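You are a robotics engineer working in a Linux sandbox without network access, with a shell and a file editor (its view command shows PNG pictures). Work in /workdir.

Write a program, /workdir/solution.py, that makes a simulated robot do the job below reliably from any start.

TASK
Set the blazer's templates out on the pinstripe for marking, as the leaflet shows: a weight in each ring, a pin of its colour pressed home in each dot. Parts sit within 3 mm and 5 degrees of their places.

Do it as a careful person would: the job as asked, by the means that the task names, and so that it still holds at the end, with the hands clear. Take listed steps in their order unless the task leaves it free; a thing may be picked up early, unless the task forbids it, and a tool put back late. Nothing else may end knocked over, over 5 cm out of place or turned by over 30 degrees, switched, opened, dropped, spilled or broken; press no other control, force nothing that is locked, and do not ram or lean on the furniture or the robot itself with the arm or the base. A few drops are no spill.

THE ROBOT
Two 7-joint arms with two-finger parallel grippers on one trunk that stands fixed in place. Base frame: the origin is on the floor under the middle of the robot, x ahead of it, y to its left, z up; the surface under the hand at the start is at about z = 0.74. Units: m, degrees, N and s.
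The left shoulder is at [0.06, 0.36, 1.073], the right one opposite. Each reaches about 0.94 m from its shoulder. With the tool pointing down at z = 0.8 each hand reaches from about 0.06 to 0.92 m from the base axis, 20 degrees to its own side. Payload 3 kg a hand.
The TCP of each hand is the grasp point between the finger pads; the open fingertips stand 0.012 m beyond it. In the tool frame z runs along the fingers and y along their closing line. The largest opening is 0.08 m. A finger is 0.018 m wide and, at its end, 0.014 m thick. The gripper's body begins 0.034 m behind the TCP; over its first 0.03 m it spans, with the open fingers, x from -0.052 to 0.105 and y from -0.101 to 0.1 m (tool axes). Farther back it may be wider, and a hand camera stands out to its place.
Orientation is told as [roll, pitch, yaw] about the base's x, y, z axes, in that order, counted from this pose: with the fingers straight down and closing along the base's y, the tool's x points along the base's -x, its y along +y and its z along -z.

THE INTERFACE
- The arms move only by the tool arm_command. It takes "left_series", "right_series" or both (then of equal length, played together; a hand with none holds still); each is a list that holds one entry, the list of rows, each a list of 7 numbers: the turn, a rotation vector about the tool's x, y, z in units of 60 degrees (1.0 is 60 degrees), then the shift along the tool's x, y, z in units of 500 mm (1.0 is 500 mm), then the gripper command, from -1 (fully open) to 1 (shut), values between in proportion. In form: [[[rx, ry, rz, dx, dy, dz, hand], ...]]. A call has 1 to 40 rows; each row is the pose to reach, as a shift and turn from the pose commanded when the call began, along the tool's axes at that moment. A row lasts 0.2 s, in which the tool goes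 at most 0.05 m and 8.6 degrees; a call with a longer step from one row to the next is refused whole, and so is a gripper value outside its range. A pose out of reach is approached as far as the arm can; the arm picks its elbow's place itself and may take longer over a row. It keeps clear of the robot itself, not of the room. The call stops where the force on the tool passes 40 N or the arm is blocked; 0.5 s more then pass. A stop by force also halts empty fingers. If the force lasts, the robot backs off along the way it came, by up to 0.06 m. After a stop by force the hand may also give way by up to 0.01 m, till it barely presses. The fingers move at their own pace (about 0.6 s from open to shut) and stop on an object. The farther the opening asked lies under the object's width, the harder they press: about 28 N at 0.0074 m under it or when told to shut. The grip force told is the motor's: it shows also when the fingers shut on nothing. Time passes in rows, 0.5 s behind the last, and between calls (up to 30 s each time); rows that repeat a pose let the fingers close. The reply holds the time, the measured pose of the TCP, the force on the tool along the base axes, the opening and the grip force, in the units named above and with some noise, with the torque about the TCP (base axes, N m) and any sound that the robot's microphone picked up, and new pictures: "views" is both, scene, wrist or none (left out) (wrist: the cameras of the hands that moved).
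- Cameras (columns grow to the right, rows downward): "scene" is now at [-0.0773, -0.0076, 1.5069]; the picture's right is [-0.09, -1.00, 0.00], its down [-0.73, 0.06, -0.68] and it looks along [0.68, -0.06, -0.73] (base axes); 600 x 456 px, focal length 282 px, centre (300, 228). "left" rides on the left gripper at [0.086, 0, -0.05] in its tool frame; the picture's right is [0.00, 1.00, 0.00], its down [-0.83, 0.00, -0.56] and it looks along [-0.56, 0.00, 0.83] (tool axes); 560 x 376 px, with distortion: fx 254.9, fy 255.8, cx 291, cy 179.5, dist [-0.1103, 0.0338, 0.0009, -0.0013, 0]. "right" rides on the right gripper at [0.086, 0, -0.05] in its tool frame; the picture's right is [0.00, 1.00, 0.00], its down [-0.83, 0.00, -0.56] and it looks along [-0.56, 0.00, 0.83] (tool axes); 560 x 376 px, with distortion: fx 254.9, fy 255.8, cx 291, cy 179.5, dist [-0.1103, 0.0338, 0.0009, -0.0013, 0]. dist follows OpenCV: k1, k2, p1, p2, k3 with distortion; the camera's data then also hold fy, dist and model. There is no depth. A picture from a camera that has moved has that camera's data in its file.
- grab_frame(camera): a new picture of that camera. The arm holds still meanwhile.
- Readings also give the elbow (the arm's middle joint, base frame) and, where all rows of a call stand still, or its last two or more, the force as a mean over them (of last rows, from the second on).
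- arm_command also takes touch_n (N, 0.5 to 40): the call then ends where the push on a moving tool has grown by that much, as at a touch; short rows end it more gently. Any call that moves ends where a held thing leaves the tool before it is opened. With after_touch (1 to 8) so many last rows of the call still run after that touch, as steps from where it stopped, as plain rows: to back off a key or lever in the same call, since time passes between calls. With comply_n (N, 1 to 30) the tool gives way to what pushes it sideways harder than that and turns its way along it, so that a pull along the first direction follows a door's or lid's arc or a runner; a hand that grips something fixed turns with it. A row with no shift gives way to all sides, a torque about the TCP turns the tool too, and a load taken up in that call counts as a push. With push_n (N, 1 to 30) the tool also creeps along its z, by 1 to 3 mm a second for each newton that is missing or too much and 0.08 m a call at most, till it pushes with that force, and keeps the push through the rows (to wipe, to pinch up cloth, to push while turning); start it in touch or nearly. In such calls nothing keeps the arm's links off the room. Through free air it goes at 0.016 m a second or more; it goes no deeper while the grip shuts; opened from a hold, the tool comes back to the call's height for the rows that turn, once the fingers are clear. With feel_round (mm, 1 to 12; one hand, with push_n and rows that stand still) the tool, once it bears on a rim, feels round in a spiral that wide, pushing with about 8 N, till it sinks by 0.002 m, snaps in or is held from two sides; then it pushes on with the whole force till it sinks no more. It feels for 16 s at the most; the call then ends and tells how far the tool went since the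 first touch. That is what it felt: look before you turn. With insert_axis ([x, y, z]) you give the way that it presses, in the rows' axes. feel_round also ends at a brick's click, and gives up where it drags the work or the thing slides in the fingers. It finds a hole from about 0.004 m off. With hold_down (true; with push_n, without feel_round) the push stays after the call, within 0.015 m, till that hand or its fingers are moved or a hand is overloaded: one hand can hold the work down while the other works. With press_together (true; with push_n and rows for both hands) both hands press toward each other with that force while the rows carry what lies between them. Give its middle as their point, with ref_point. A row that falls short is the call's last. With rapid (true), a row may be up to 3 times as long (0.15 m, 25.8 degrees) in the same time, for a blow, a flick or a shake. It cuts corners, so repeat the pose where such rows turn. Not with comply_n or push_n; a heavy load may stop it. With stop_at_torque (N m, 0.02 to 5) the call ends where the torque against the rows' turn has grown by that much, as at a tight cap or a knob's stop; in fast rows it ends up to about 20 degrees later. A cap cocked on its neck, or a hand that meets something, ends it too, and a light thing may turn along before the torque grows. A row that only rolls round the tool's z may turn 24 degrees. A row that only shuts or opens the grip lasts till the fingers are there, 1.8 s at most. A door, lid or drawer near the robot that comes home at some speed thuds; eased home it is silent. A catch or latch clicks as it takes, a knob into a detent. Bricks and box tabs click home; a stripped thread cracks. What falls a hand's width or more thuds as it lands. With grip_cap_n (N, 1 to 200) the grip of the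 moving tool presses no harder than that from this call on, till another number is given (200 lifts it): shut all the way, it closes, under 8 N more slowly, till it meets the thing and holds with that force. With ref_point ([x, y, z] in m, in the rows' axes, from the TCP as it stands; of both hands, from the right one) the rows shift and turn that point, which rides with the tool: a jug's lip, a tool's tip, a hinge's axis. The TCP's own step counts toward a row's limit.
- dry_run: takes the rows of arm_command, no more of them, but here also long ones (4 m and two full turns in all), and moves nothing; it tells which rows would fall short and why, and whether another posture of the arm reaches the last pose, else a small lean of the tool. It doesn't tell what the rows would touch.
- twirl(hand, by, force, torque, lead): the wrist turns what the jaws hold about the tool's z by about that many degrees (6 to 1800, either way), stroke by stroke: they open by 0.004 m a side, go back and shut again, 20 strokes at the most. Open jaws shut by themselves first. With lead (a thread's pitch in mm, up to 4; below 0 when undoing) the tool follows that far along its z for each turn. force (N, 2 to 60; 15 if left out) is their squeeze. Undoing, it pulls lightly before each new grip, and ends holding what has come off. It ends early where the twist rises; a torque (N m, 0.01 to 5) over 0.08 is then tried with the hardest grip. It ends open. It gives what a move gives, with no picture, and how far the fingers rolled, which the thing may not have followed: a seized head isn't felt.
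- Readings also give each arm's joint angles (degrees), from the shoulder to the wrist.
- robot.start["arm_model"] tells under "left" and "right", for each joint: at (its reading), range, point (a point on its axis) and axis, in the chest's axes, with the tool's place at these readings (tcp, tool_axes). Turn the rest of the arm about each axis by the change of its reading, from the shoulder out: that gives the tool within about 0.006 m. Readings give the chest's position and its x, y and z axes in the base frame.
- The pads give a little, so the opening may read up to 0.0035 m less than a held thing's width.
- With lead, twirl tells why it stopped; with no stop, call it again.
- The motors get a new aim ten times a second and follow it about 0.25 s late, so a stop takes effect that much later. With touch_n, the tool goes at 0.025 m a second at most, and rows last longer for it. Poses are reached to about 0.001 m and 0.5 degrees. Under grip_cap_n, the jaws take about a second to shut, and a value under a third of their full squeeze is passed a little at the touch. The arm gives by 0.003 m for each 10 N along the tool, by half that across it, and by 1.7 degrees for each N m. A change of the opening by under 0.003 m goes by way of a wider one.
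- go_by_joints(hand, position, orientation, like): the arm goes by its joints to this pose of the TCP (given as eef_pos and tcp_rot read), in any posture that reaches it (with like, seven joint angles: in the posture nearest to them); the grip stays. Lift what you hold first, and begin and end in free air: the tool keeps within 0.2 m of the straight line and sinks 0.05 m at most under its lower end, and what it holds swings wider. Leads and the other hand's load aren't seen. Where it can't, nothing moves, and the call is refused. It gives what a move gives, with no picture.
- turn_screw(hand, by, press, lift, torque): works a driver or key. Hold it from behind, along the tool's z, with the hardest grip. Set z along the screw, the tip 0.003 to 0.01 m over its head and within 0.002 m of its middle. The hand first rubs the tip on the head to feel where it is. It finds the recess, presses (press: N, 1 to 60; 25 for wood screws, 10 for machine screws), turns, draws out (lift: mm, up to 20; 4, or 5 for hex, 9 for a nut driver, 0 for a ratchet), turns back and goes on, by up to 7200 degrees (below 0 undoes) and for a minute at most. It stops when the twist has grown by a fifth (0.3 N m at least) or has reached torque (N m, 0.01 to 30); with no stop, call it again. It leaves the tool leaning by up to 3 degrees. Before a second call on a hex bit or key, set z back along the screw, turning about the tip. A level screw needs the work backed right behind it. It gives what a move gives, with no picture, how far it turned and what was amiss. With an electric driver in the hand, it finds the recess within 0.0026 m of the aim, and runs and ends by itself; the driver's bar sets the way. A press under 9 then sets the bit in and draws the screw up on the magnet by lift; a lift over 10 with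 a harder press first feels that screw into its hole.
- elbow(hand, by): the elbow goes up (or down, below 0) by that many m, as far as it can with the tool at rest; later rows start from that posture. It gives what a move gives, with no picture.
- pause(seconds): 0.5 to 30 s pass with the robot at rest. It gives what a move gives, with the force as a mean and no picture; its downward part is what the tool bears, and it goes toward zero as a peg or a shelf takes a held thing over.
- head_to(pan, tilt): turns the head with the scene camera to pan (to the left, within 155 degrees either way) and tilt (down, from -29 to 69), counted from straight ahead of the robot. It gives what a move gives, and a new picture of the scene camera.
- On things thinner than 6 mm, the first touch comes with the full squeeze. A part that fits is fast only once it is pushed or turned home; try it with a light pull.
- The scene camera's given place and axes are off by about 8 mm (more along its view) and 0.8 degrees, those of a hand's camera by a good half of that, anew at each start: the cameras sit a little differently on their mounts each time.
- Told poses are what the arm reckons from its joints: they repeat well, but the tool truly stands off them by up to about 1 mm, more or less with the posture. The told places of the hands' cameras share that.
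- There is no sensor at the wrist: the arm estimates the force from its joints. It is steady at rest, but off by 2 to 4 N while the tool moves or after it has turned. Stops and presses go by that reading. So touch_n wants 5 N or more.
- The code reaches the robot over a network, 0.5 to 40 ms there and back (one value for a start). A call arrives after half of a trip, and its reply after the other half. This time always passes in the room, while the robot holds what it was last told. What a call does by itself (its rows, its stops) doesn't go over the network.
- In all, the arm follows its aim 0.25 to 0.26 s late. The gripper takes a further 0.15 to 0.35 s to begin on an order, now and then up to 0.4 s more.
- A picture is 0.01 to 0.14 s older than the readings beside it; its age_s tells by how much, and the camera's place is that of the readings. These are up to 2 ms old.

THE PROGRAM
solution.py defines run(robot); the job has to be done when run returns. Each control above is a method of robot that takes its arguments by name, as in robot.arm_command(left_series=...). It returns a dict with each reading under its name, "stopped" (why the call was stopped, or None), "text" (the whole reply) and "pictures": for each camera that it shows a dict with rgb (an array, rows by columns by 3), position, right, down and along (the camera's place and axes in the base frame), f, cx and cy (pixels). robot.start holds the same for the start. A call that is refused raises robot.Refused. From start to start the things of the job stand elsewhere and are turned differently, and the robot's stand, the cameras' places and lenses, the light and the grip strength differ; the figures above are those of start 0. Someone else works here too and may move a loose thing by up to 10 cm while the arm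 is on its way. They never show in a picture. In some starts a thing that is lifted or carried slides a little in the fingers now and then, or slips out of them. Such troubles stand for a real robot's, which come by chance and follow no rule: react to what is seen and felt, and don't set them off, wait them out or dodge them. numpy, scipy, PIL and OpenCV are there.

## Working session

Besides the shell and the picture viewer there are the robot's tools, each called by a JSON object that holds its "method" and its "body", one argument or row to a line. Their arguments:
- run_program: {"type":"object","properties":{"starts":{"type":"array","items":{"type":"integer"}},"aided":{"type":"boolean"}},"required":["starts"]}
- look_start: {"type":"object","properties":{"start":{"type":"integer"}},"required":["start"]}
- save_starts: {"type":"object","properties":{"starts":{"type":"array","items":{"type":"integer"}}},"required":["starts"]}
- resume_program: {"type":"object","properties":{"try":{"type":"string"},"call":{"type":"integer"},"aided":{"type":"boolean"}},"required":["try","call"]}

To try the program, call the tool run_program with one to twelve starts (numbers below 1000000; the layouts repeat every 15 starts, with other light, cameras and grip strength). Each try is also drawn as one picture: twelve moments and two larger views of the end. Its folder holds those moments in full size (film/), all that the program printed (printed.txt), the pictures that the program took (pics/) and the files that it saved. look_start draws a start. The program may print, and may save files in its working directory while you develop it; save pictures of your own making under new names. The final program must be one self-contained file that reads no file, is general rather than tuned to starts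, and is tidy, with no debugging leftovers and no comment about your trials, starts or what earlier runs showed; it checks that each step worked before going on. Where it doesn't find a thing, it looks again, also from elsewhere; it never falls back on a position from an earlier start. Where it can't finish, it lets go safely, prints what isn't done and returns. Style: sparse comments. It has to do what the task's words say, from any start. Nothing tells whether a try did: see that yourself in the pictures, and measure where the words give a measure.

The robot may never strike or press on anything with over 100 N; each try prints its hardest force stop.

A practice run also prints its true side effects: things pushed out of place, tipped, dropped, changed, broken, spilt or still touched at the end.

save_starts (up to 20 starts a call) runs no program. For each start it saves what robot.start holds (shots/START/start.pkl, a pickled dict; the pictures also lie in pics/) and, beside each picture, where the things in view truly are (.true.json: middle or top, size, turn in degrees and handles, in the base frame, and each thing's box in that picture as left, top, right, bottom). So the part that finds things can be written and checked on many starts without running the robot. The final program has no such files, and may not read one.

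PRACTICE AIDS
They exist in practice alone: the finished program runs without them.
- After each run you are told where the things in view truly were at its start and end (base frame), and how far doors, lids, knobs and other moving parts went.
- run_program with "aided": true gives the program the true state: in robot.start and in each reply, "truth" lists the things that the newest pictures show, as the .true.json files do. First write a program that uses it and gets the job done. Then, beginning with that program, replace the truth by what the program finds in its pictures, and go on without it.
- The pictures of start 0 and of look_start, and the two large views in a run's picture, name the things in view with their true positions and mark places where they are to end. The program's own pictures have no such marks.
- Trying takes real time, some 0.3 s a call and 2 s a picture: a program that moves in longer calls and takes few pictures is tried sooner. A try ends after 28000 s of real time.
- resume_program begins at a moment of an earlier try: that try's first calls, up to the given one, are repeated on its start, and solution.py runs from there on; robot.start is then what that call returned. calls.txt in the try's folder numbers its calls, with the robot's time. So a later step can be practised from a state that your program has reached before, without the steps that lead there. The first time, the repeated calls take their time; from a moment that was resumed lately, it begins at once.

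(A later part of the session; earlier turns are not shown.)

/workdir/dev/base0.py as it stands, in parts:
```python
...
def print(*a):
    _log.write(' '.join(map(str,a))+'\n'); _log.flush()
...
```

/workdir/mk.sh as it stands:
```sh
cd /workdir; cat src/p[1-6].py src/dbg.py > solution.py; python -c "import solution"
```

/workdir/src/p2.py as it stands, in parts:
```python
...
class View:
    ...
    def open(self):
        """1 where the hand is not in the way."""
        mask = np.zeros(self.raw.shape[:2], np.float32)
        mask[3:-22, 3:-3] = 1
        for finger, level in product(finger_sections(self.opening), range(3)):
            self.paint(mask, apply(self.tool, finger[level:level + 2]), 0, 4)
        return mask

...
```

```bash
cd /workdir && sed -n 1,330p src/p6.py
```

```text
# ---------------------------------------------------------------- getting to know the table

def camera_pose(arm, position, yaw, pitch):
    axes = tool_axes(yaw, pitch)
    return frame(position - axes @ arm.mount[:3, 3], axes)


def balance(arm, colours):
    grey = np.median(colours, 0) + 1.0
    arm.gain = (grey.mean() / grey).astype(np.float32)


def study_board(arm):
    """Finds the board and calibrates the arm's camera on it; gives the board's pose and the pictures."""
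    for x, y in ((0.5, 0.05), (0.45, 0.25), (0.4, -0.05), (0.6, 0.15)):
        arm.swing_to(camera_pose(arm, np.array([x, arm.side * y, 1.04]), 0, 18))
        views = [arm.look()]
        colours = views[0].raw[:240].reshape(-1, 3)
        balance(arm, colours[colours.min(1) >= np.percentile(colours.min(1), 88)])
        board = find_board(views[0])
        if board is None:
            continue
        for dx, dy, dz, yaw, pitch in ((0, 0.08, 0.085, -45, 0), (-0.05, -0.05, 0.09, 10, -15), (0, 0.04, 0.11, 90, 0),
                                       (-0.02, 0.02, 0.11, 170, 0), (-0.02, 0, 0.12, 170, 30)):
            arm.swing_to(frame(board[:3, 3] + [dx, arm.side * dy, dz], tool_axes(-arm.side * yaw, pitch)))
            views.append(arm.look())
        board, share = calibrate(arm, views, board)
        if share > 0.75:
            cloth = apply(board, plan_of(0, BOARD_HALF - 0.02, 0.01).reshape(-1, 3))
            spots = [(view, view.project(cloth)) for view in views]
            balance(arm, np.vstack([np.transpose([sample(plane, pixels[sample(view.open, pixels) > 0.99])
                                                  for plane in view.smooth]) for view, pixels in spots]))
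            arm.swing_to(arm.home)
            return board, views
    raise Setback('the pinstripe was not found')


# ---------------------------------------------------------------- the job

PATIENCE = 7


@dataclass(eq=False)
class Step:
    label: str
    name: str
    goal: np.ndarray
    thing: Thing = None  # what has been seen to sit there
    failures: int = 0


def leaflet_stages(scene):
    """The leaflet's four panels, in their order."""
    def on(name, point):
        return scene.place_of(name) @ frame([*point, SHEET])

    sheets = [Step(f'{name} template', name, scene.place_of(name)) for name in PATTERNS]
    pins = [Step(f'{pattern.colour} pin in the {name}', pattern.colour, on(name, dot))
            for name, pattern in sorted(PATTERNS.items(), key=lambda item: item[1].colour) for dot in pattern.dots]
    weights = [Step(f'weight on the {name}', 'weight', on(name, pattern.ring)) for name, pattern in PATTERNS.items()]
    return [sheets[:2], sheets[2:], pins, weights]


def squared(hold):
    """Closing fingers centre a round part and turn its axis into their plane."""
    axis = hold[:3, 2]
    if abs(axis[1]) < 0.8:
        hold = frame(axes=turn(swing(axis, unit(axis * [1, 0, 1])))) @ hold
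        hold[1, 3] = 0
    return hold


class Job(Mover):
    def __init__(self, robot):
        super().__init__([Arm(robot, 'right'), Arm(robot, 'left')], None)
        self.stages, self.steps, self.doubt = [], [], 0
        self.chance = np.random.default_rng(0)

    # -------- looking

    def get_ready(self):
        for arm in self.arms:
            arm.swing_to(arm.home)
        boards, views = zip(*(study_board(arm) for arm in self.arms))
        mean = np.mean(boards, 0)
        for arm, board in zip(self.arms, boards):
            arm.offset = mean[:3, 3] - board[:3, 3]
            arm.aim = shifted(arm.aim, arm.offset)
        self.scene = Scene(frame(mean[:3, 3], euler(yaw=heading(mean[:3, 0]))))
        self.stages = leaflet_stages(self.scene)
        self.steps = [step for stage in self.stages for step in stage]
        overview = self.survey()
        self.scene.find_furniture(overview + [views[0][0], views[1][0]])
        self.scene.find_things(overview + views[0] + views[1])
        for arm in self.arms:
            arm.home[:2, 3] = 0.41, np.clip(arm.side * 0.5, self.scene.low[1] + 0.19, self.scene.high[1] - 0.12)
        show(self.scene)  #DBG

    def survey(self, scatter=0.0):
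        views = []
        places = [(0.17, 0.11, 170, 34), (0.04, 0.33, 0, 10), (-0.13, 0.35, 0, 20), (-0.28, 0.15, 0, 20)]
        for arm in self.arms:
            self.take_turn(arm)
            for dx, dy, yaw, pitch in [(-0.1, 0.05, 0, 18)] * (scatter > 0) + places:
                eye = self.scene.board.position + [dx, arm.side * dy, 0.28]
                pose = camera_pose(arm, eye + scatter * self.chance.uniform(-1, 1, 3) * [1, 1, 0], -arm.side * yaw, pitch)
                for inward in (0, 0.04, 0.08):
                    nearer = shifted(pose, inward * unit(at_height(arm.home[:3, 3] * [1, 0.5, 1] - eye, 0)))
                    if self.room([nearer], OPEN)[0] > 0.02 and self.way_to(arm, nearer, OPEN):
                        self.go(arm, nearer, OPEN)
                        views.append(arm.look())
                        break
        return views

    def look_round(self):
        """Forgets the loose things and finds them anew."""
        views = self.survey(0.035 + 0.015 * self.doubt)
        self.scene.things = [step.thing for step in self.steps if step.thing]
        self.scene.find_things(views)
        show(self.scene)  #DBG

    def loose(self):
        return [thing for thing in self.scene.things if all(step.thing is not thing for step in self.steps)]

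    def nearer_arm(self, thing):
        return min(self.arms, key=lambda arm: length(arm.chain.points[0] - thing.position) + 0.08 * arm.at_home)

    def find_again(self, arm, thing):
        """Finds a thing that may have rolled a little."""
        views = self.look_at(arm, thing, 1 if isinstance(thing, Pin) else 2)
        self.scene.things.remove(thing)
        self.scene.find_things(views)

    def study(self, thing):
        """Takes a close look, and finds the thing anew if it does not lie as it seemed to."""
        views = self.look_at(self.nearer_arm(thing), thing, 2 + (self.doubt > 0 or isinstance(thing, Weight)))
        share = self.scene.refit(thing, views)
        dbg('study', share, told(thing))  #DBG
        if share < 0.7 or isinstance(thing, Weight):
            self.scene.things.remove(thing)
            known = list(self.scene.things)
            self.scene.find_things(views)
            found = [other for other in self.scene.named(thing.name)
                     if other not in known and length(other.middle - thing.middle) < 0.05]
            if found:
                thing.pose = found[0].pose
                self.scene.things.remove(found[0])
            elif share < 0.55:
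                raise Setback(f'the {thing.label} is no longer where it was')
            self.scene.things.append(thing)
        if isinstance(thing, Pin):
            thing.sure = self.scene.find_needle(thing, views) > 0.3
        dbg('needle', getattr(thing, 'needle', None), told(thing))  #DBG

    def sits(self, step, thing, views):
        """Whether the pictures show the thing in the step's place."""
        sheet, pin, seen = isinstance(thing, Template), isinstance(thing, Pin), copy(thing)
        spread = [0.01, 0.01, 0.003, 0.05, 0.05, 0.1] if sheet else [0.003, 0.003, 0.004, 0, 0, 0] if pin else None
        share = fit(seen, views, self.scene.obstacles(thing), spread, (5 if pin else 7, 4, 2, 2))
        miss = inverse(step.goal) @ seen.pose
        dbg('sits', step.label, len(views), 'share %.2f' % share, miss[:3, 3] * 1e3, 'tilt %.1f yaw %.1f' % (tilt(miss), heading(miss[:3, 0]) * sheet), told(seen))  #DBG
        if share < 0.55:
            return False
        thing.pose = seen.pose
        return (length(miss[:2, 3]) < (0.003 if pin else 0.002) and -0.004 < miss[2, 3] < 0.0025
                and not (sheet and max(tilt(miss), abs(heading(miss[:3, 0]))) > 2))

    def review(self):
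        """Looks over what has been done, and reopens the steps whose part is not in its place."""
        pinned = any(isinstance(step.thing, Pin) for step in self.steps)
        views = []
        for step in self.steps:
            thing = step.thing
            if thing and not (pinned and isinstance(thing, Template)):
                near = self.scene.best_views(views, thing.position, 3)
                if len(near) < 2 or not self.sits(step, copy(thing), near):
                    fresh = self.look_at(self.nearer_arm(thing), thing, 3)
                    views += fresh
                    if not self.sits(step, thing, fresh):
                        step.thing = None
                        step.failures += 1

    # -------- taking and putting down

    def goals_at(self, step):
        yaws = [0] if step.name in PATTERNS else range(0, 360, 15)
        return [(0, step.goal @ frame(axes=euler(yaw=yaw))) for yaw in yaws]

    def goals_aside(self, thing, hold):
        """Free places in front of the board that both hands reach. A pin is laid down there, a weight righted."""
        attitudes, wanted = [(0, np.eye(3))], 90 * isinstance(thing, Pin)
        if wanted or not thing.standing:
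            leans = {pitch: tool_axes(0, pitch) @ hold[:3, :3] for pitch in (0, *PITCHES)}
            attitudes = sorted(((abs(tilt(axes) - wanted) / 6 + abs(pitch) / 30, axes) for pitch, axes in leans.items()),
                               key=lambda attitude: attitude[0])[:3]
        goals = []
        for cost, axes in attitudes:
            hand = frame(axes=axes) @ inverse(hold)
            depth = min((thing.body @ axes[2]).min(), apply(hand, finger_points(0.04))[:, 2].min() - 0.001)
            lengthwise = heading(axes[:, 1 if isinstance(thing, Template) else 2])
            for ahead, y, yaw in product((0.18, 0.22, 0.26), np.linspace(-0.18, 0.18, 7), range(0, 360, 30)):
                spot = np.array([self.scene.board.position[0] - ahead, y, self.scene.table - depth])
                goal = frame(spot, euler(yaw=yaw - lengthwise) @ axes)
                room = self.scene.room(apply(goal, thing.body), [thing], 0.07).min()
                if room > 0.015 and spot[0] > self.scene.low[0] + thing.size:
                    goals.append((cost + 10 * ahead + 8 * abs(y) + abs(wrap(2 * yaw)) / 90 - 60 * room, goal))
        return goals

    def choose_goal(self, arm, thing, hold, goals, start, joints):
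        """The best of the poses to which the arm can bring the thing, or None."""
        options = [Grasp(arm, goal @ inverse(hold), 0.03, cost) for cost, goal in goals]
        for option in options:
            option.cost += 0.4 * length(turn_of(start[:3, :3].T @ option.pose[:3, :3])) + self.doubt * self.chance.random()
        options = [option for option in options if arm.chain.may_reach(option.pose)]
        for option in islice(self.best_first(options, thing), 24):
            above = shifted(option.pose, HOVER * UP)
            way = self.route(arm, start, joints, above, 0.015, apply(hold, thing.body), [thing])
            posture = way and self.follow(arm, way[2], above, option.pose)
            if posture is not None and arm.chain.slack(posture) > 8:
                return option.pose @ hold
        return None

    def can_pin(self, arm, pin, step):
        hold = frame(0.026 * UP, DOWNWARD)
        return self.choose_goal(arm, pin, hold, self.goals_at(step), arm.aim, arm.joints) is not None

    def approach(self, grasp, thing):
        """The arm's posture above the grasp, or None if it can't get there and down."""
        above = shifted(grasp.pose, APPROACH * thing.way_out)
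        if self.room(segment(above, grasp.pose, 0.008), grasp.width, but=[thing]).min() < 0:
            return None
        way = self.way_to(grasp.arm, above, grasp.width)
        return way[2] if way and self.follow(grasp.arm, way[2], above, grasp.pose) is not None else None

    def choose_grasp(self, thing, step):
        """The best grasp that leads on to the step's place or, failing that, to a place aside; or None."""
        flat_pin = isinstance(thing, Pin) and not thing.standing
        kinds = {Template: (knob_grasps, knob_grasps), Weight: (rim_grasps, knob_grasps), Pin: (lying_grasps, standing_grasps)}
        kind = kinds[type(thing)][bool(thing.standing)]
        grasps = [Grasp(arm, *found) for found in kind(thing) for arm in self.arms if arm.chain.may_reach(found[0])]
        givers = [arm for arm in self.arms
                  if step and (not flat_pin or thing.sure and self.can_pin(self.other(arm), thing, step))]
        grasps = ([grasp for grasp in grasps if grasp.ready and grasp.arm in givers]
                  + [replace(grasp, ready=False, cost=grasp.cost + 3) for grasp in grasps])
        for grasp in grasps:
            turning = length(turn_of(grasp.arm.aim[:3, :3].T @ grasp.pose[:3, :3]))
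            stretch = length(grasp.arm.chain.points[0] - thing.position)
            grasp.cost += 0.15 * turning + 2 * stretch + self.doubt * self.chance.random()
        for grasp in islice(self.best_first(grasps, thing), 500):
            posture = self.approach(grasp, thing)
            if posture is None:
                continue
            above, hold = shifted(grasp.pose, APPROACH * thing.way_out), inverse(grasp.pose) @ thing.pose
            if not grasp.ready or flat_pin or self.choose_goal(
                    grasp.arm, thing, hold, self.goals_at(step), above, posture) is not None:
                dbg('grasp', thing.name, grasp.arm.name, 'cost %.1f room %.1f w %.0f yaw %.0f lean %.0f' % (grasp.cost, grasp.room * 1e3, grasp.width * 1e3, heading(-grasp.pose[:3, 0]), 180 - tilt(grasp.pose)), grasp.ready, '' if grasp.felt else 'NEEDLE')  #DBG
                return grasp
        return None

    def choose_rake(self, pin):
        """The best stroke that pushes a pin toward a place where a hand can take it."""
        def awkwardness(spot):
            around = spot + np.vstack([rim(radius, radius / 2 - 0.012, 36)[0] for radius in (0.025, 0.045, 0.1)])
            stretch = min(length(arm.chain.points[0] - spot) for arm in self.arms)
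            return 60 * max(stretch, 0.8) - 500 * self.scene.room(around, [pin]).clip(0).mean()

        options = []
        for yaw in range(0, 360, 30):
            direction = euler(yaw=heading(pin.pose[:3, 2]) + yaw)[:, 0]
            swept = apply(pin.pose, pin.body) + np.linspace(0.01, 0.04, 4)[:, None, None] * direction
            gain = awkwardness(pin.middle) - awkwardness(pin.middle + 0.04 * direction)
            if gain > -0.2 and self.scene.room(swept, [pin]).min() > -0.005:
                options += [Grasp(arm, pose, 0.001, cost - gain + self.doubt * self.chance.random(), stroke=0.043 * direction)
                            for pose, cost in strokes(pin, direction) for arm in self.arms if arm.chain.may_reach(pose)]
        for option in islice(self.best_first(options, pin), 500):
            arm, end = option.arm, shifted(option.pose, option.stroke)
            path = segment(option.pose, end, 0.008) + segment(end, shifted(end, 0.03 * UP), 0.01)
            posture = self.approach(option, pin) if self.room(path, option.width, but=[pin]).min() > 0 else None
            if posture is not None and arm.chain.follow(posture, [option.pose] + path):
                return option
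        raise Setback(f'no hand can get at the {pin.label}')

    def rake(self, pin):
        option = self.choose_rake(pin)
        arm = option.arm
        dbg('rake', arm.name, 'room %.1f yaw %.0f lean %.0f' % (option.room * 1e3, heading(-option.pose[:3, 0]), 180 - tilt(option.pose)), option.stroke * 1e3)  #DBG
        self.take_turn(arm)
        self.go(arm, shifted(option.pose, APPROACH * UP), option.width)
        arm.grip(option.width)
        if self.lower(arm, option.pose) < 0.004:
            arm.nudge(option.stroke, 0.003, touch_n=9)
            pin.pose = shifted(pin.pose, at_height((arm.pose - option.pose)[:3, 3], 0))
        arm.nudge(0.03 * UP)
        self.find_again(arm, pin)

    def lower(self, arm, pose):
        """Goes gently to the pose till it touches something, making up for the arm's lag; gives the way left."""
        near = shifted(pose, 0.014 * unit(arm.aim[:3, 3] - pose[:3, 3]))
        stopped = arm.line(near, 0.005, touch_n=9)
        if not stopped:
            lag = 0.7 * (near - arm.pose)[:3, 3]
            stopped = arm.play(segment(shifted(near, lag), shifted(pose, lag), 0.002), touch_n=9)
        return length(arm.pose[:3, 3] - pose[:3, 3]) if stopped else 0.0

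    def pick(self, thing, step=None):
        """Takes the thing up and gives the grasp, or None if there is no room for one."""
        if isinstance(thing, Pin) or thing.tilted or self.doubt:
            self.study(thing)
            self.park(*self.arms)
        for _ in range(3):
            grasp = self.choose_grasp(thing, step)
            if grasp is None:
                return None
            arm, seen = grasp.arm, copy(thing)
            self.take_turn(arm)
            self.go(arm, shifted(grasp.pose, APPROACH * thing.way_out), max(grasp.width, 0.045))
            view = arm.look()
            share = fit(seen, [view], self.scene.obstacles(thing), thing.sliding, (7, 4, 2))
            moved = at_height(seen.position - thing.position, 0)
            dbg('hover', 'share %.2f' % share, moved * 1e3, told(seen))  #DBG
            if share < 0.55:
                if not thing.shows_in(view, self.scene.obstacles(thing)):
                    raise Setback(f'the {thing.label} is no longer where it was')
                break
            thing.pose = seen.pose
            if length(moved) < 0.0025:
                grasp.pose = shifted(grasp.pose, moved)
                break
        else:
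            raise Setback(f'the {thing.label} keeps moving')
```

```bash
cd /workdir && sed -n 331,620p src/p6.py
```

```text
        arm.grip(grasp.width)
        left = self.lower(arm, grasp.pose)
        if left > 0.0025:
            raise Setback(f'the fingers met something beside the {thing.label}')
        if left:
            arm.nudge(0.001 * UP)
        if arm.grip(0, grasp.force):
            arm.nudge(0.001 * UP)
            arm.grip(0, grasp.force)
        dbg('gripped', arm.opening, arm.force, (arm.pose - grasp.pose)[:3, 3] * 1e3)  #DBG
        arm.feels_hold = grasp.felt
        if arm.shut_on_nothing:
            raise Setback(f'the fingers missed the {thing.label}')
        arm.held, arm.hold = thing, squared(inverse(arm.pose) @ thing.pose)
        self.scene.things.remove(thing)
        free = shifted(arm.aim, 0.016 * thing.way_out)
        if arm.play(segment(arm.aim, free, 0.003) + segment(free, shifted(free, 0.02 * UP), 0.01)):
            raise Setback(f'the {thing.label} did not come up')
        if grasp.ready:
            arm.grip(0)
        self.check_hold(arm)
        return grasp

    def check_hold(self, arm):
        if arm.shut_on_nothing:
            raise Setback(f'the {arm.held.label} slipped out')

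    def measure_hold(self, arm):
        """Looks how the thing sits in the fingers."""
        view, thing = arm.look(), arm.held
        self.check_hold(arm)
        thing.pose = view.tool @ arm.hold
        share = fit(thing, [view], self.scene.named(*PATTERNS), thing.in_hand, (12, 6, 3, 2))
        hold = inverse(view.tool) @ thing.pose
        if isinstance(thing, Pin):  # one picture tells little of so small a thing's distance
            ray = unit(hold[:3, 3] - arm.mount[:3, 3])
            hold = shifted(hold, -ray * (ray @ (hold - arm.hold)[:3, 3]))
        dbg('in hand', thing.name, 'share %.2f' % share, arm.hold[:3, 3] * 1e3, hold[:3, 3] * 1e3, 'turn', np.degrees(turn_of((hold @ inverse(arm.hold))[:3, :3])), told(thing, view.tool @ hold))  #DBG
        if share > 0.45:
            arm.hold = hold
        return share > 0.45

    def bring(self, arm, goals):
        """Carries the thing to just above the best of the goals, and gives that goal."""
        self.take_turn(arm)
        goal = self.choose_goal(arm, arm.held, arm.hold, goals, arm.aim, arm.joints)
        if goal is None:
            raise Setback(f'the {arm.held.label} cannot be brought there')
        self.go(arm, shifted(goal @ inverse(arm.hold), HOVER * UP))
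        return goal

    def release(self, arm, place):
        thing, arm.held = arm.held, None
        thing.pose = place
        arm.grip(min(arm.opening + 0.014, OPEN))
        arm.nudge(0.04 * UP, 0.008)
        self.scene.things.append(thing)

    def put_aside(self, arm):
        thing = arm.held
        goal = self.bring(arm, self.goals_aside(thing, arm.hold))
        self.lower(arm, goal @ inverse(arm.hold))
        self.release(arm, goal)
        if isinstance(thing, Pin):
            thing.pose = lying(at_height(thing.middle, self.scene.table + PIN_RADIUS), heading(-thing.pose[:3, 2]))
        if tilt(thing.pose) > 2:
            self.find_again(arm, thing)

    def lay(self, arm, step):
        """Sets a template on its pegs or a weight in its ring."""
        goal = self.bring(arm, self.goals_at(step))
        sheet = isinstance(arm.held, Template)
        for _ in range(6):
            if not self.measure_hold(arm) and sheet:
                break
            above = shifted(goal @ inverse(arm.hold), HOVER * UP)
            change = length(apply(above, arm.load) - apply(arm.aim, arm.load)).max()
            arm.line(above, 0.005)
            if change < 0.005:
                left = self.lower(arm, goal @ inverse(arm.hold))
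                dbg('laid', left, arm.force, (arm.pose[:3, 3] - (goal @ inverse(arm.hold))[:3, 3]) * 1e3)  #DBG
                if left < 0.003:
                    self.release(arm, goal)
                    return
                arm.line(above, 0.005)
        raise Setback(f'the {step.label} would not go down')

    # -------- pins

    def hand_over(self, giver):
        """The other hand takes the pin by the top of its head."""
        taker, pin = self.other(giver), giver.held
        giver.hold = frame(giver.hold[:3, 3], euler(pitch=-90))
        hold = frame((HEAD + FINGERTIP - 0.011) * UP, euler(roll=180))
        self.park(taker)
        for height, y in product((0.06, 0.085, 0.11, 0.15), (0, 0.06, -0.06)):
            offer = frame([self.scene.board.position[0] - 0.165, y, self.scene.table + height],
                          euler(pitch=20) @ tool_axes(-giver.side * 90, -45))
            meeting = offer @ giver.hold @ inverse(hold)
            if self.room([offer, meeting], 0.03).min() > 0.012 and self.way_to(giver, offer):
                break
        self.go(giver, offer)
        self.go(taker, meeting @ frame(-0.13 * UP), 0.034)
        taker.line(meeting @ frame(-0.025 * UP), 0.025)
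        views = [giver.look(), taker.look()]
        self.check_hold(giver)
        pin.pose = views[0].tool @ giver.hold
        share = fit(pin, views, spread=[0.002, 0.001, 0.002, 0.03, 0.03, 0], reaches=(7, 4, 2))
        dbg('offer', 'share %.2f' % share, giver.hold[:3, 3] * 1e3, (inverse(views[0].tool) @ pin.pose)[:3, 3] * 1e3, np.degrees(turn_of((inverse(views[0].tool) @ pin.pose @ inverse(giver.hold))[:3, :3])), told(pin))  #DBG
        if share > 0.5:
            giver.hold = squared(inverse(views[0].tool) @ pin.pose)
        elif self.doubt < 2:
            raise Setback('the pin has slid in the fingers')
        if self.lower(taker, giver.pose @ giver.hold @ inverse(hold)) > 0.003:
            raise Setback('the hands met')
        taker.grip(0)
        dbg('taken', taker.opening, taker.force)  #DBG
        taker.feels_hold = True
        if taker.shut_on_nothing:
            raise Setback('the second hand missed the pin')
        giver.held, taker.held, taker.hold = None, pin, squared(inverse(taker.pose) @ giver.pose @ giver.hold)
        giver.grip(0.034)
        giver.line(giver.aim @ frame(-0.12 * UP), 0.02)
        self.check_hold(taker)
        return taker

    def push(self, arm, home):
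        """Pushes the pin down by small steps till it bears hard; tells whether it snapped home."""
        arm.line(shifted(home, (NEEDLE + 0.005) * UP), 0.004)
        unloaded, snapped = arm.force[2], False
        for height in np.arange(NEEDLE - 0.003, -0.016, -0.0025):
            stopped = arm.line(shifted(home, height * UP), 0.002)
            left = arm.pose[2, 3] - home[2, 3]
            snapped |= 'snap' in arm.reading['text']
            _S.setdefault('push', []).append('%.0f:%.0f' % (left * 1e3, arm.force[2] - unloaded))  #DBG
            if stopped or arm.force[2] - unloaded > (7 if left > 0.0085 else 16):
                break
        dbg('push', ' '.join(_S.pop('push')), (arm.pose - home)[:2, 3] * 1e3, arm.force)  #DBG
        return snapped

    def press_in(self, arm, step):
        pin, goal = arm.held, self.bring(arm, self.goals_at(step))
        for dx, dy in ((0, 0), (0.003, 0), (-0.003, 0), (0, 0.003), (0, -0.003)):
            self.measure_hold(arm)
            home = goal @ inverse(arm.hold) @ frame([dx, dy, 0])
            if self.push(arm, home):
                arm.line(shifted(arm.pose, -0.002 * UP), 0.004)
                self.release(arm, goal)
                return
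            arm.line(shifted(home, HOVER * UP), 0.004)
        raise Setback(f'the {step.label} would not snap home')

    # -------- the steps

    def first_to_move(self, step, thing):
        """The thing itself, unless a loose thing lies in the step's place or on top of it."""
        there = copy(thing)
        there.pose = step.goal
        for other in self.loose():
            footprint = at_height(apply(other.pose, other.body), there.position[2] + 0.001)
            if other is not thing and there.distance(footprint).min() < 0.004:
                return self.uppermost(other)
        return self.uppermost(thing)

    def uppermost(self, thing, below=()):
        for other in self.loose() if isinstance(thing, Template) else ():
            if other is not thing and other not in below and thing.lies_under(other):
                return self.uppermost(other, [*below, thing])
        return thing

    def make_room(self, thing):
        """Takes a close neighbour away from a thing that is hemmed in, or pushes a pin out of its corner."""
        gaps = {other: other.distance(thing.position + 0.006 * UP) for other in self.loose() if other is not thing}
        for other in sorted(gaps, key=gaps.get):
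            grasp = self.pick(other) if gaps[other] < 0.04 * (1 + min(self.doubt, 2)) else None
            if grasp:
                self.put_aside(grasp.arm)
                return
        if not isinstance(thing, Pin) or thing.standing:
            raise Setback(f'no hand can get at the {thing.label}')
        self.rake(thing)

    def attempt(self, step):
        """Takes one thing a stage nearer to finishing the step."""
        things = [thing for thing in self.loose() if thing.name == step.name]
        if not things:
            raise Setback(f'nothing was found for the {step.label}')
        front = self.scene.board.position - [0.18, 0, 0]
        thing = min(things, key=lambda each: min(length(each.position - step.goal[:3, 3]), length(each.position - front))
                    + 0.05 * self.doubt * self.chance.random())
        there = not isinstance(thing, Pin) and length(thing.position - step.goal[:3, 3]) < 0.002
        if there and self.sits(step, thing, self.look_at(self.nearer_arm(thing), thing, 3)):
            step.thing = thing
            return
        self.park(*self.arms)
        first = self.first_to_move(step, thing)
        grasp = self.pick(first, step if first is thing else None)
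        if grasp is None:
            self.make_room(first)
            return
        arm = grasp.arm
        if not grasp.ready:
            self.put_aside(arm)
            return
        if isinstance(thing, Pin):
            arm = arm if thing.standing else self.hand_over(arm)
            self.press_in(arm, step)
        else:
            self.lay(arm, step)
        if not any(self.sits(step, thing, self.look_at(arm, thing, count)) for count in (2, 4)):
            raise Setback(f'the {step.label} does not sit right')
        step.thing = thing

    def recover(self):
        """Brings both hands clear and empty."""
        for arm in sorted(self.arms, key=lambda each: each.held is not None):
            if arm.shut_on_nothing:
                arm.held = None
            if not arm.held:
                arm.grip(min(max(arm.width, arm.opening + 0.01 * (arm.width == 0)), OPEN))
            if length(arm.aim[:3, 3] - self.other(arm).aim[:3, 3]) < 0.12:
                arm.line(arm.aim @ frame(-0.11 * UP), 0.02)
            arm.nudge(max(self.scene.table + 0.08 - arm.aim[2, 3], 0) * UP)
        for arm in self.arms:
            if arm.held:
                self.put_aside(arm)

    def let_go(self):
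        """The last resort: sets down what is held right where it is."""
        for arm in self.arms:
            if arm.held and not arm.shut_on_nothing:
                self.lower(arm, frame(at_height(arm.aim[:3, 3], self.scene.table), arm.aim[:3, :3]))
                self.release(arm, arm.pose @ arm.hold)
            arm.held = None

    def start_afresh(self):
        for clear_up in (self.recover, self.recover, self.let_go):
            try:
                clear_up()
                self.look_round()
                return
            except Setback as setback:
                say(f'While clearing up: {setback}.')

    def finish(self, stage):
        """Works till the stage, and all before it, is seen to be done; tells whether it is."""
        due = self.steps[:self.steps.index(stage[-1]) + 1]
        for _ in range(12 * len(stage) + 12):
            step = min((step for step in due if not step.thing), key=lambda step: step.failures, default=None)
            if step and step.failures >= PATIENCE:
                return False
            self.doubt = step.failures if step else 0
            dbg('=====', step.label if step else 'review')  #DBG
            try:
                if step:
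                    self.attempt(step)
                else:
                    self.review()
                    if all(step.thing for step in due):
                        return True
                    self.look_round()
            except Setback as setback:
                say(f'Setback: {setback}.')
                if step:
                    step.failures += 1
                self.start_afresh()
        return False

    def work(self):
        try:
            self.get_ready()
            all(self.finish(stage) for stage in self.stages)
            self.let_go()
            self.park(*self.arms)
        except Setback as setback:
            print(f'Stopped: {setback}.')
        missing = [step.label for step in self.steps if not step.thing] if self.steps else ['the whole job']
        print('Not done: ' + ', '.join(missing) + '.' if missing else 'All templates, pins and weights are in place.')


def run(robot):
    Job(robot).work()
```

```bash
cd /workdir && sh mk.sh; cat > dev/tr.py <<'E'
import json,glob,numpy as np,sys,collections
T=[]
for f in sorted(glob.glob('/workdir/runs/%s_start*/log.txt'%sys.argv[1])):
    for i,l in enumerate(open(f)):
        if ' TRIAL ' in l:
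            t=json.loads(l.split(' TRIAL ')[1])
            if t: t['src']=f.split('/')[-2][9:]+':%d'%(i+1); T.append(t)
print(len(T), collections.Counter(t.get('res') for t in T))
for t in T:
    p=np.array(t['pts']); a=(p[2]-p[1])/24
    t['skew']=np.degrees(np.arcsin(min(1,abs(a[1])))); t['lean']=np.degrees(np.arccos(-t['up'][2]))
    t['mid']=(p[1]+p[2])/2
def line(t): return '%-8s f%2d skew %2.0f lean %2.0f w%4.1f mid %s foot %s cost %s open %s %s %s'%(t['src'],t['f'],t['skew'],t['lean'],t['w'],t['mid'].round(0),np.round(t['pts'][1]),t['cost'] and round(t['cost'],1),t.get('open') and round(t['open']*1e3,1),t.get('res'),t.get('moved') and round(t['moved']*1e3))
if __name__=='__main__':
    for t in T:
        if t.get('res')!='ok': print(line(t))
    for key,bins in (('skew',[0,15,30,45,55,70,91]),('lean',[0,5,15,25,35,60]),('f',[0,5,11]),('cost',[0,2,4,6,8,10,15])):
        print(key,[(lo,hi,sum(t.get('res')!='ok' for t in S),len(S)) for lo,hi in zip(bins,bins[1:]) for S in [[t for t in T if t[key] is not None and lo<=t[key]<hi]]])
E
python dev/tr.py 020; grep -h -E "TIPPED|RIGHTED" runs/020_start*/log.txt | cut -c1-140
```

```text
328 Counter({'ok': 297, 'the fingers missed the blue pin': 10, 'the fingers missed the red pin': 9, 'the blue pin did not come up': 2, 'the left arm was stopped: stopped in row 16 (left hand): the held thin': 2, 'the right arm was stopped: stopped in row 13 (right hand): the held th': 1, 'the left arm was stopped: stopped in row 5 (left hand): the held thing': 1, 'the left arm was stopped: stopped (left hand): the held thing left the': 1, 'the blue pin is no longer where it was': 1, 'the left arm was stopped: stopped in row 9 (left hand): the held thing': 1, 'the left arm was stopped: stopped in row 10 (left hand): the held thin': 1, 'the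 left arm was stopped: stopped in row 1 (left hand): the held thing': 1, 'the right arm was stopped: stopped in row 3 (right hand): the held thi': 1})
24:32    f10 skew 78 lean 40 w43.4 mid [-1. -6. 13.] foot [-2.  6. 11.] cost 10.4 open None the fingers missed the red pin 40
24:38    f10 skew 36 lean 10 w28.8 mid [4. 0. 8.] foot [-6.  7. 10.] cost 7.9 open None the fingers missed the red pin 18
24:46    f10 skew 60 lean  0 w40.9 mid [6. 5. 7.] foot [ 0. -6.  7.] cost 10.3 open 11.0 the right arm was stopped: stopped in row 13 (right hand): the held th 105
24:62    f 4 skew 78 lean  0 w50.4 mid [-0. -6.  7.] foot [2. 6. 7.] cost 3.7 open None the blue pin did not come up 93
24:93    f 4 skew 18 lean 10 w23.8 mid [0. 0. 9.] foot [-11.   4.   7.] cost 3.5 open 11.4 the left arm was stopped: stopped in row 5 (left hand): the held thing 18
24:126   f 4 skew 12 lean  0 w26.9 mid [8. 1. 7.] foot [-4. -2.  7.] cost 2.7 open 11.4 the left arm was stopped: stopped (left hand): the held thing left the 57
24:170   f10 skew 72 lean 30 w43.0 mid [-8. -6.  7.] foot [-5.  6.  9.] cost 10.5 open None the fingers missed the blue pin 32
24:188   f 4 skew 60 lean 10 w47.9 mid [ 6. -5.  8.] foot [0. 6. 9.] cost 11.6 open None the fingers missed the blue pin 16
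24:234   f 4 skew 78 lean 20 w50.4 mid [-4.  6.  9.] foot [-2. -6.  9.] cost 7.7 open None the fingers missed the blue pin 31
24:265   f 4 skew 36 lean 10 w35.8 mid [4. 0. 8.] foot [14. -7.  6.] cost 7.9 open None the fingers missed the blue pin 26
39:40    f 4 skew 54 lean  0 w31.5 mid [-8.  0. 10.] foot [-15. -10.  10.] cost 12.5 open None the fingers missed the red pin 37
39:123   f 4 skew 42 lean  0 w37.0 mid [4. 0. 7.] foot [13.  8.  7.] cost 6.7 open None the fingers missed the blue pin 25
39:152   f10 skew 72 lean  0 w50.0 mid [-3.  6. 10.] foot [ 1. -6. 10.] cost 7.5 open None the blue pin did not come up 14
39:157   f 4 skew 18 lean  0 w29.9 mid [4. 0. 7.] foot [15.  4.  7.] cost 2.8 open None the blue pin is no longer where it was 78
39:167   f 4 skew 78 lean 40 w43.4 mid [-7.  6.  7.] foot [-5. -6.  9.] cost 9.4 open None the fingers missed the blue pin 25
39:174   f 4 skew 36 lean 20 w26.6 mid [-8.  2.  7.] foot [ 1. -5. 10.] cost 10.7 open None the fingers missed the blue pin 18
39:192   f10 skew 72 lean 30 w50.0 mid [-8. -6.  7.] foot [-5.  6.  9.] cost 10.1 open None the fingers missed the blue pin 29
39:205   f 4 skew 12 lean  0 w27.5 mid [ 4. -1.  7.] foot [-8.  2.  7.] cost 2.2 open 11.9 the left arm was stopped: stopped in row 9 (left hand): the held thing 27
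39:256   f10 skew 72 lean  0 w43.0 mid [-7. -6.  7.] foot [-3.  6.  7.] cost 4.7 open 37.3 the left arm was stopped: stopped in row 10 (left hand): the held thin 19
54:35    f 4 skew 54 lean  0 w38.5 mid [-8.  0. 10.] foot [-15. -10.  10.] cost 12.5 open None the fingers missed the red pin 29
54:182   f10 skew 66 lean 18 w49.2 mid [-3. -5. 11.] foot [ 1.  6. 10.] cost 11.5 open None the fingers missed the blue pin 19
54:232   f 4 skew 66 lean  0 w49.2 mid [-4. -5. 10.] foot [ 1.  6. 10.] cost 9.4 open None the fingers missed the blue pin 92
69:81    f 4 skew 66 lean 18 w49.2 mid [-3. -5. 11.] foot [ 1.  6. 10.] cost 11.9 open None the fingers missed the red pin 19
84:51    f 4 skew 72 lean  0 w50.0 mid [-5.  6. 10.] foot [-1. -6. 10.] cost 7.1 open None the fingers missed the red pin 103
84:64    f 4 skew 78 lean 30 w50.4 mid [-0. -6. 12.] foot [-2.  6. 10.] cost 7.8 open 37.8 the left arm was stopped: stopped in row 1 (left hand): the held thing 162
84:123   f10 skew 66 lean 18 w49.2 mid [ 7. -5.  8.] foot [3. 6. 9.] cost 11.6 open None the fingers missed the red pin 16
84:207   f 4 skew 78 lean  0 w50.4 mid [-0. -6.  7.] foot [2. 6. 7.] cost 3.7 open None the fingers missed the red pin 28
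84:246   f 4 skew 42 lean  0 w35.0 mid [ 8. -1.  7.] foot [17. -9.  7.] cost 7.5 open None the fingers missed the red pin 18
9:47     f 4 skew 24 lean 10 w31.5 mid [4. 1. 8.] foot [-7. -4. 10.] cost 5.3 open 11.6 the left arm was stopped: stopped in row 16 (left hand): the held thin 233
9:200    f 4 skew 42 lean 20 w37.0 mid [-4.  0.  9.] foot [-12.  -8.   6.] cost 12.3 open 23.5 the left arm was stopped: stopped in row 16 (left hand): the held thin 256
9:259    f10 skew 72 lean 10 w50.0 mid [-9.  6.  7.] foot [-5. -6.  8.] cost 7.7 open 36.8 the right arm was stopped: stopped in row 3 (right hand): the held thi 34
skew [(0, 15, 2, 12), (15, 30, 3, 68), (30, 45, 6, 80), (45, 55, 2, 35), (55, 70, 6, 31), (70, 91, 12, 102)]
lean [(0, 5, 14, 90), (5, 15, 6, 80), (15, 25, 6, 106), (25, 35, 3, 34), (35, 60, 2, 18)]
f [(0, 5, 21, 167), (5, 11, 10, 161)]
cost [(0, 2, 0, 1), (2, 4, 6, 37), (4, 6, 2, 76), (6, 8, 9, 82), (8, 10, 2, 35), (10, 15, 12, 97)]
  129 c69 v23 TIPPED @[414  20 760] t90 ERR [-0.2 -0.6 -0.9] t90
  185 c100 v29 RIGHTED @[394   0 755] t0 ERR [-0.3 -0.5 -0.1] t0
  135 c72 v23 TIPPED @[410  20 760] t90 ERR [ 0.2 -0.8 -1.1] t90
  190 c103 v29 RIGHTED @[391   0 755] t0 ERR [-0.1 -0.5 -0.3] t0
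  232 c127 v32 TIPPED @[409  21 760] t91 ERR [ 0.2  0.3 -0.7] t90
  289 c156 v38 TIPPED @[405   4 755] t124 ERR [ 0.  -0.9  0.3] t127
  340 c185 v44 RIGHTED @[374 -11 755] t0 ERR [ 0.4 -0.5 -0.3] t0
  134 c70 v23 TIPPED @[402  -9 755] t0 ERR [ 0.7 -0.2  0. ] t0
  176 c94 v26 TIPPED @[406 -20 760] t91 ERR [ 0.2 -0.2 -0.6] t90
  233 c124 v32 TIPPED @[410  -4 758] t122 ERR [ 2.  -1.6  1.5] t127
  286 c153 v38 RIGHTED @[361   9 755] t0 ERR [0.3 0.3 0. ] t0
  130 c69 v23 TIPPED @[411  20 761] t90 ERR [ 0.  -0.2 -0.4] t90
  186 c100 v29 RIGHTED @[394   0 756] t0 ERR [ 0.1 -0.1  0.5] t0
  223 c121 v32 TIPPED @[423  -1 756] t0 ERR [ 0.2 -0.1  0.5] t0
  263 c143 v35 TIPPED @[776 175 756] t0 ERR [ 0.1 -0.6  0.5] t0
  129 c70 v23 TIPPED @[408 -13 755] t0 ERR [-0.1  0.6 -0.1] t0
  171 c94 v26 TIPPED @[776 177 755] t0 ERR [-0.3  0.6 -0.1] t0
  214 c117 v29 TIPPED @[412  -4 759] t93 ERR [-0.2 17.  -1.7] t90
  263 c145 v35 RIGHTED @[412  -5 759] t96 ERR [-0.3 16.  -2. ] t90
  310 c172 v41 RIGHTED @[390   0 754] t126 ERR [-0.  -0.3 -1.5] t127
  361 c200 v47 RIGHTED @[375 -11 755] t0 ERR [-0.5  0.3 -0.1] t0
  132 c69 v23 TIPPED @[413  23 759] t91 ERR [-0.3 -1.  -2.2] t90
  188 c100 v29 RIGHTED @[393   0 755] t0 ERR [-0.1 -0.3 -0.4] t0
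  232 c124 v32 TIPPED @[410 -20 759] t91 ERR [-0.2  0.7 -1.5] t90
  287 c153 v38 TIPPED @[406  -3 755] t126 ERR [ 0.2 -0.1 -1.3] t127
  339 c181 v44 RIGHTED @[375  10 755] t0 ERR [ 0.  -0.5 -0.4] t0
```

```bash
cd /workdir && grep -n -E "SETBACK|>>" runs/020_start9/log.txt | cut -c1-220; sed -n 196,206p runs/020_start9/log.txt | cut -c1-260; echo; grep -n -E "SETBACK|>>|TIPPED|RIGHT" runs/020_start69/log.txt | cut -c1-220
```

```text
43:  400 c209 v47    >> stopped in row 16 (left hand): the held thing left the tool; the commanded pose is now the measured one
44:  400 c209 v47 SETBACK the left arm was stopped: stopped in row 16 (left hand): the held thing left the tool; the commanded pose is now the measured one
195: 1697 c903 v130    >> stopped in row 16 (left hand): the held thing left the tool; the commanded pose is now the measured one
196: 1697 c903 v130 SETBACK the left arm was stopped: stopped in row 16 (left hand): the held thing left the tool; the commanded pose is now the measured one
197: 1704 c910 v130    >> stopped in row 5 (left hand): the force on the tool changed by as much as was asked; the commanded pose now lies on the row's line, as far along as the tool got
256: 2207 c1183 v168    >> stopped in row 3 (right hand): the held thing left the tool; the commanded pose is now the measured one
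257: 2207 c1183 v168 SETBACK the right arm was stopped: stopped in row 3 (right hand): the held thing left the tool; the commanded pose is now the measured one
 1697 c903 v130 SETBACK the left arm was stopped: stopped in row 16 (left hand): the held thing left the tool; the commanded pose is now the measured one
 1704 c910 v130    >> stopped in row 5 (left hand): the force on the tool changed by as much as was asked; the commanded pose now lies on the row's line, as far along as the tool got
 1747 c936 v140 POSTURE [ 18.  -2.  11. 136.  11.  64.  23.] [ 29.  -2.   0. 136.  11.  64.  23.]
 1748 c937 v141 scene 13 12 col[607 251] fla[508 389] cuf[ 487 -490] lap[ 611 -327] wei[375  11] wei[ 902 -246] wei[776 176] wei[782 358] red[372 143] red[ 604 -410] red[ 802 -329] blu[ 741 -235] blu[ 726 -458]
 1748 c937 v141 TRIAL {"pts": [[-22.2, -17.4, 2.2], [-12.4, -8.0, 5.8], [4.4, 8.0, 11.9]], "w": 37.0, "f": 4.0, "up": [0.342, 0.0, -0.94], "cost": 12.264547018171017, "at": [0.37583489289591776, -0.11920570839635483, 0.745668238596451], "v": 129, "open": 0.023
 1748 c937 v141 grasp red left cost 9.4 room 26.0 w 34 yaw 2 lean 20 False 
 1759 c940 v142 hover share 0.97 [-0.29 -0.09  0.  ] @[376 140 745] t90 ERR [-0.1  0.1 -0.5] y-179 t90
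 1767 c944 v142 gripped 0.0113 [ 0.4  0.8 -0.8] [0.28 0.67 0.5 ]
 1783 c954 v143 TRIAL {"pts": [[25.1, 13.0, 19.7], [13.7, 6.0, 15.4], [-5.7, -6.0, 8.1]], "w": 34.4, "f": 10.0, "up": [0.342, 0.0, -0.94], "cost": 8.63872223773837, "at": [0.38233258979171314, 0.13686510409890573, 0.745747943201949], "v": 141, "open": 0.0113, 
 1783 c954 v143 grasp red left cost 10.1 room 26.0 w 50 yaw -101 lean 10 False 
 1789 c957 v144 hover share 1.00 [ 0.95 -0.06  0.  ] @[388 120 746] t90 ERR [ 0.8 -0.5 -0.4] y-179 t90

13:  130 c69 v23 TIPPED @[411  20 761] t90 ERR [ 0.  -0.2 -0.4] t90
19:  186 c100 v29 RIGHTED @[394   0 756] t0 ERR [ 0.1 -0.1  0.5] t0
23:  223 c121 v32 TIPPED @[423  -1 756] t0 ERR [ 0.2 -0.1  0.5] t0
27:  263 c143 v35 TIPPED @[776 175 756] t0 ERR [ 0.1 -0.6  0.5] t0
31:  296 c159 v36    >> stopped in row 3 (left hand): the force on the tool passed its limit at 43 N (the readings are from after the stop); the commanded pose is now the measured one
70:  601 c339 v54    >> stopped in row 4 (left hand): the force on the tool passed its limit at 44 N (the readings are from after the stop); the commanded pose is now the measured one
79:  659 c372 v58 SETBACK the fingers missed the red pin
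96:  828 c465 v75    >> stopped in row 1 (left hand): the held thing left the tool; the commanded pose is now the measured one
139: 1181 c670 v95    >> stopped in row 1 (left hand): the held thing left the tool; the commanded pose is now the measured one
204: 1710 c984 v127    >> stopped in row 1 (left hand): the held thing left the tool; the commanded pose is now the measured one
```

```bash
cd /workdir && ls runs/020_start9 | grep -v '^v[0-9]' ; ls runs/020_start9/film; grep -n "scene " runs/020_start9/log.txt | cut -c1-300; tail -n 3 runs/020_start9/log.txt | cut -c1-300
```

```text
calls.txt
film
film.png
joints.txt
log.txt
pics
printed.txt
solution.py
start.pkl
00_0s.png
01_45s.png
02_111s.png
03_228s.png
04_356s.png
05_566s.png
06_778s.png
07_958s.png
08_1181s.png
09_1612s.png
10_1981s.png
11_2339s.png
8:   78 c45 v20 scene 13 12 fla[508 389] cuf[ 487 -490] col[607 251] lap[ 611 -327] wei[ 902 -246] wei[781  96] wei[776 176] wei[782 358] red[ 802 -329] red[780  21] red[ 603 -410] blu[ 726 -458] blu[ 741 -235]
46:  446 c236 v57 scene 13 12 cuf[ 487 -490] col[607 251] lap[ 611 -327] fla[508 389] wei[ 902 -246] wei[776 176] wei[375  11] wei[782 358] red[ 439 -112] red[ 604 -410] red[ 802 -329] blu[ 726 -459] blu[ 741 -235]
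199: 1748 c937 v141 scene 13 12 col[607 251] fla[508 389] cuf[ 487 -490] lap[ 611 -327] wei[375  11] wei[ 902 -246] wei[776 176] wei[782 358] red[372 143] red[ 604 -410] red[ 802 -329] blu[ 741 -235] blu[ 726 -458]
258: 2262 c1217 v179 scene 12 12 cuf[ 487 -490] fla[508 389] lap[ 611 -327] col[607 251] wei[ 902 -246] wei[375  11] wei[782 358] wei[776 176] red[ 604 -410] red[ 802 -329] blu[ 400 -123] blu[ 726 -458]
 2319 c1242 v182 gripped 0.038 [-0.2 -1.   0.1] [-0.35 -0.74 -0.16]
 2339 c1253 v183 TRIAL {"pts": [[-1.0, 19.2, 7.6], [-3.9, 5.5, 7.4], [-8.9, -18.0, 7.2]], "w": 50.4, "f": 4.0, "up": [0.0, 0.0, -1.0], "cost": 3.5540699151875668, "at": [0.40629988363005837, 0.12018044282630251, 0.7457578701378716], "v": 181, "open": 0.038, "res": "ok"}
 2339 c1253 v183 cpu 218
```

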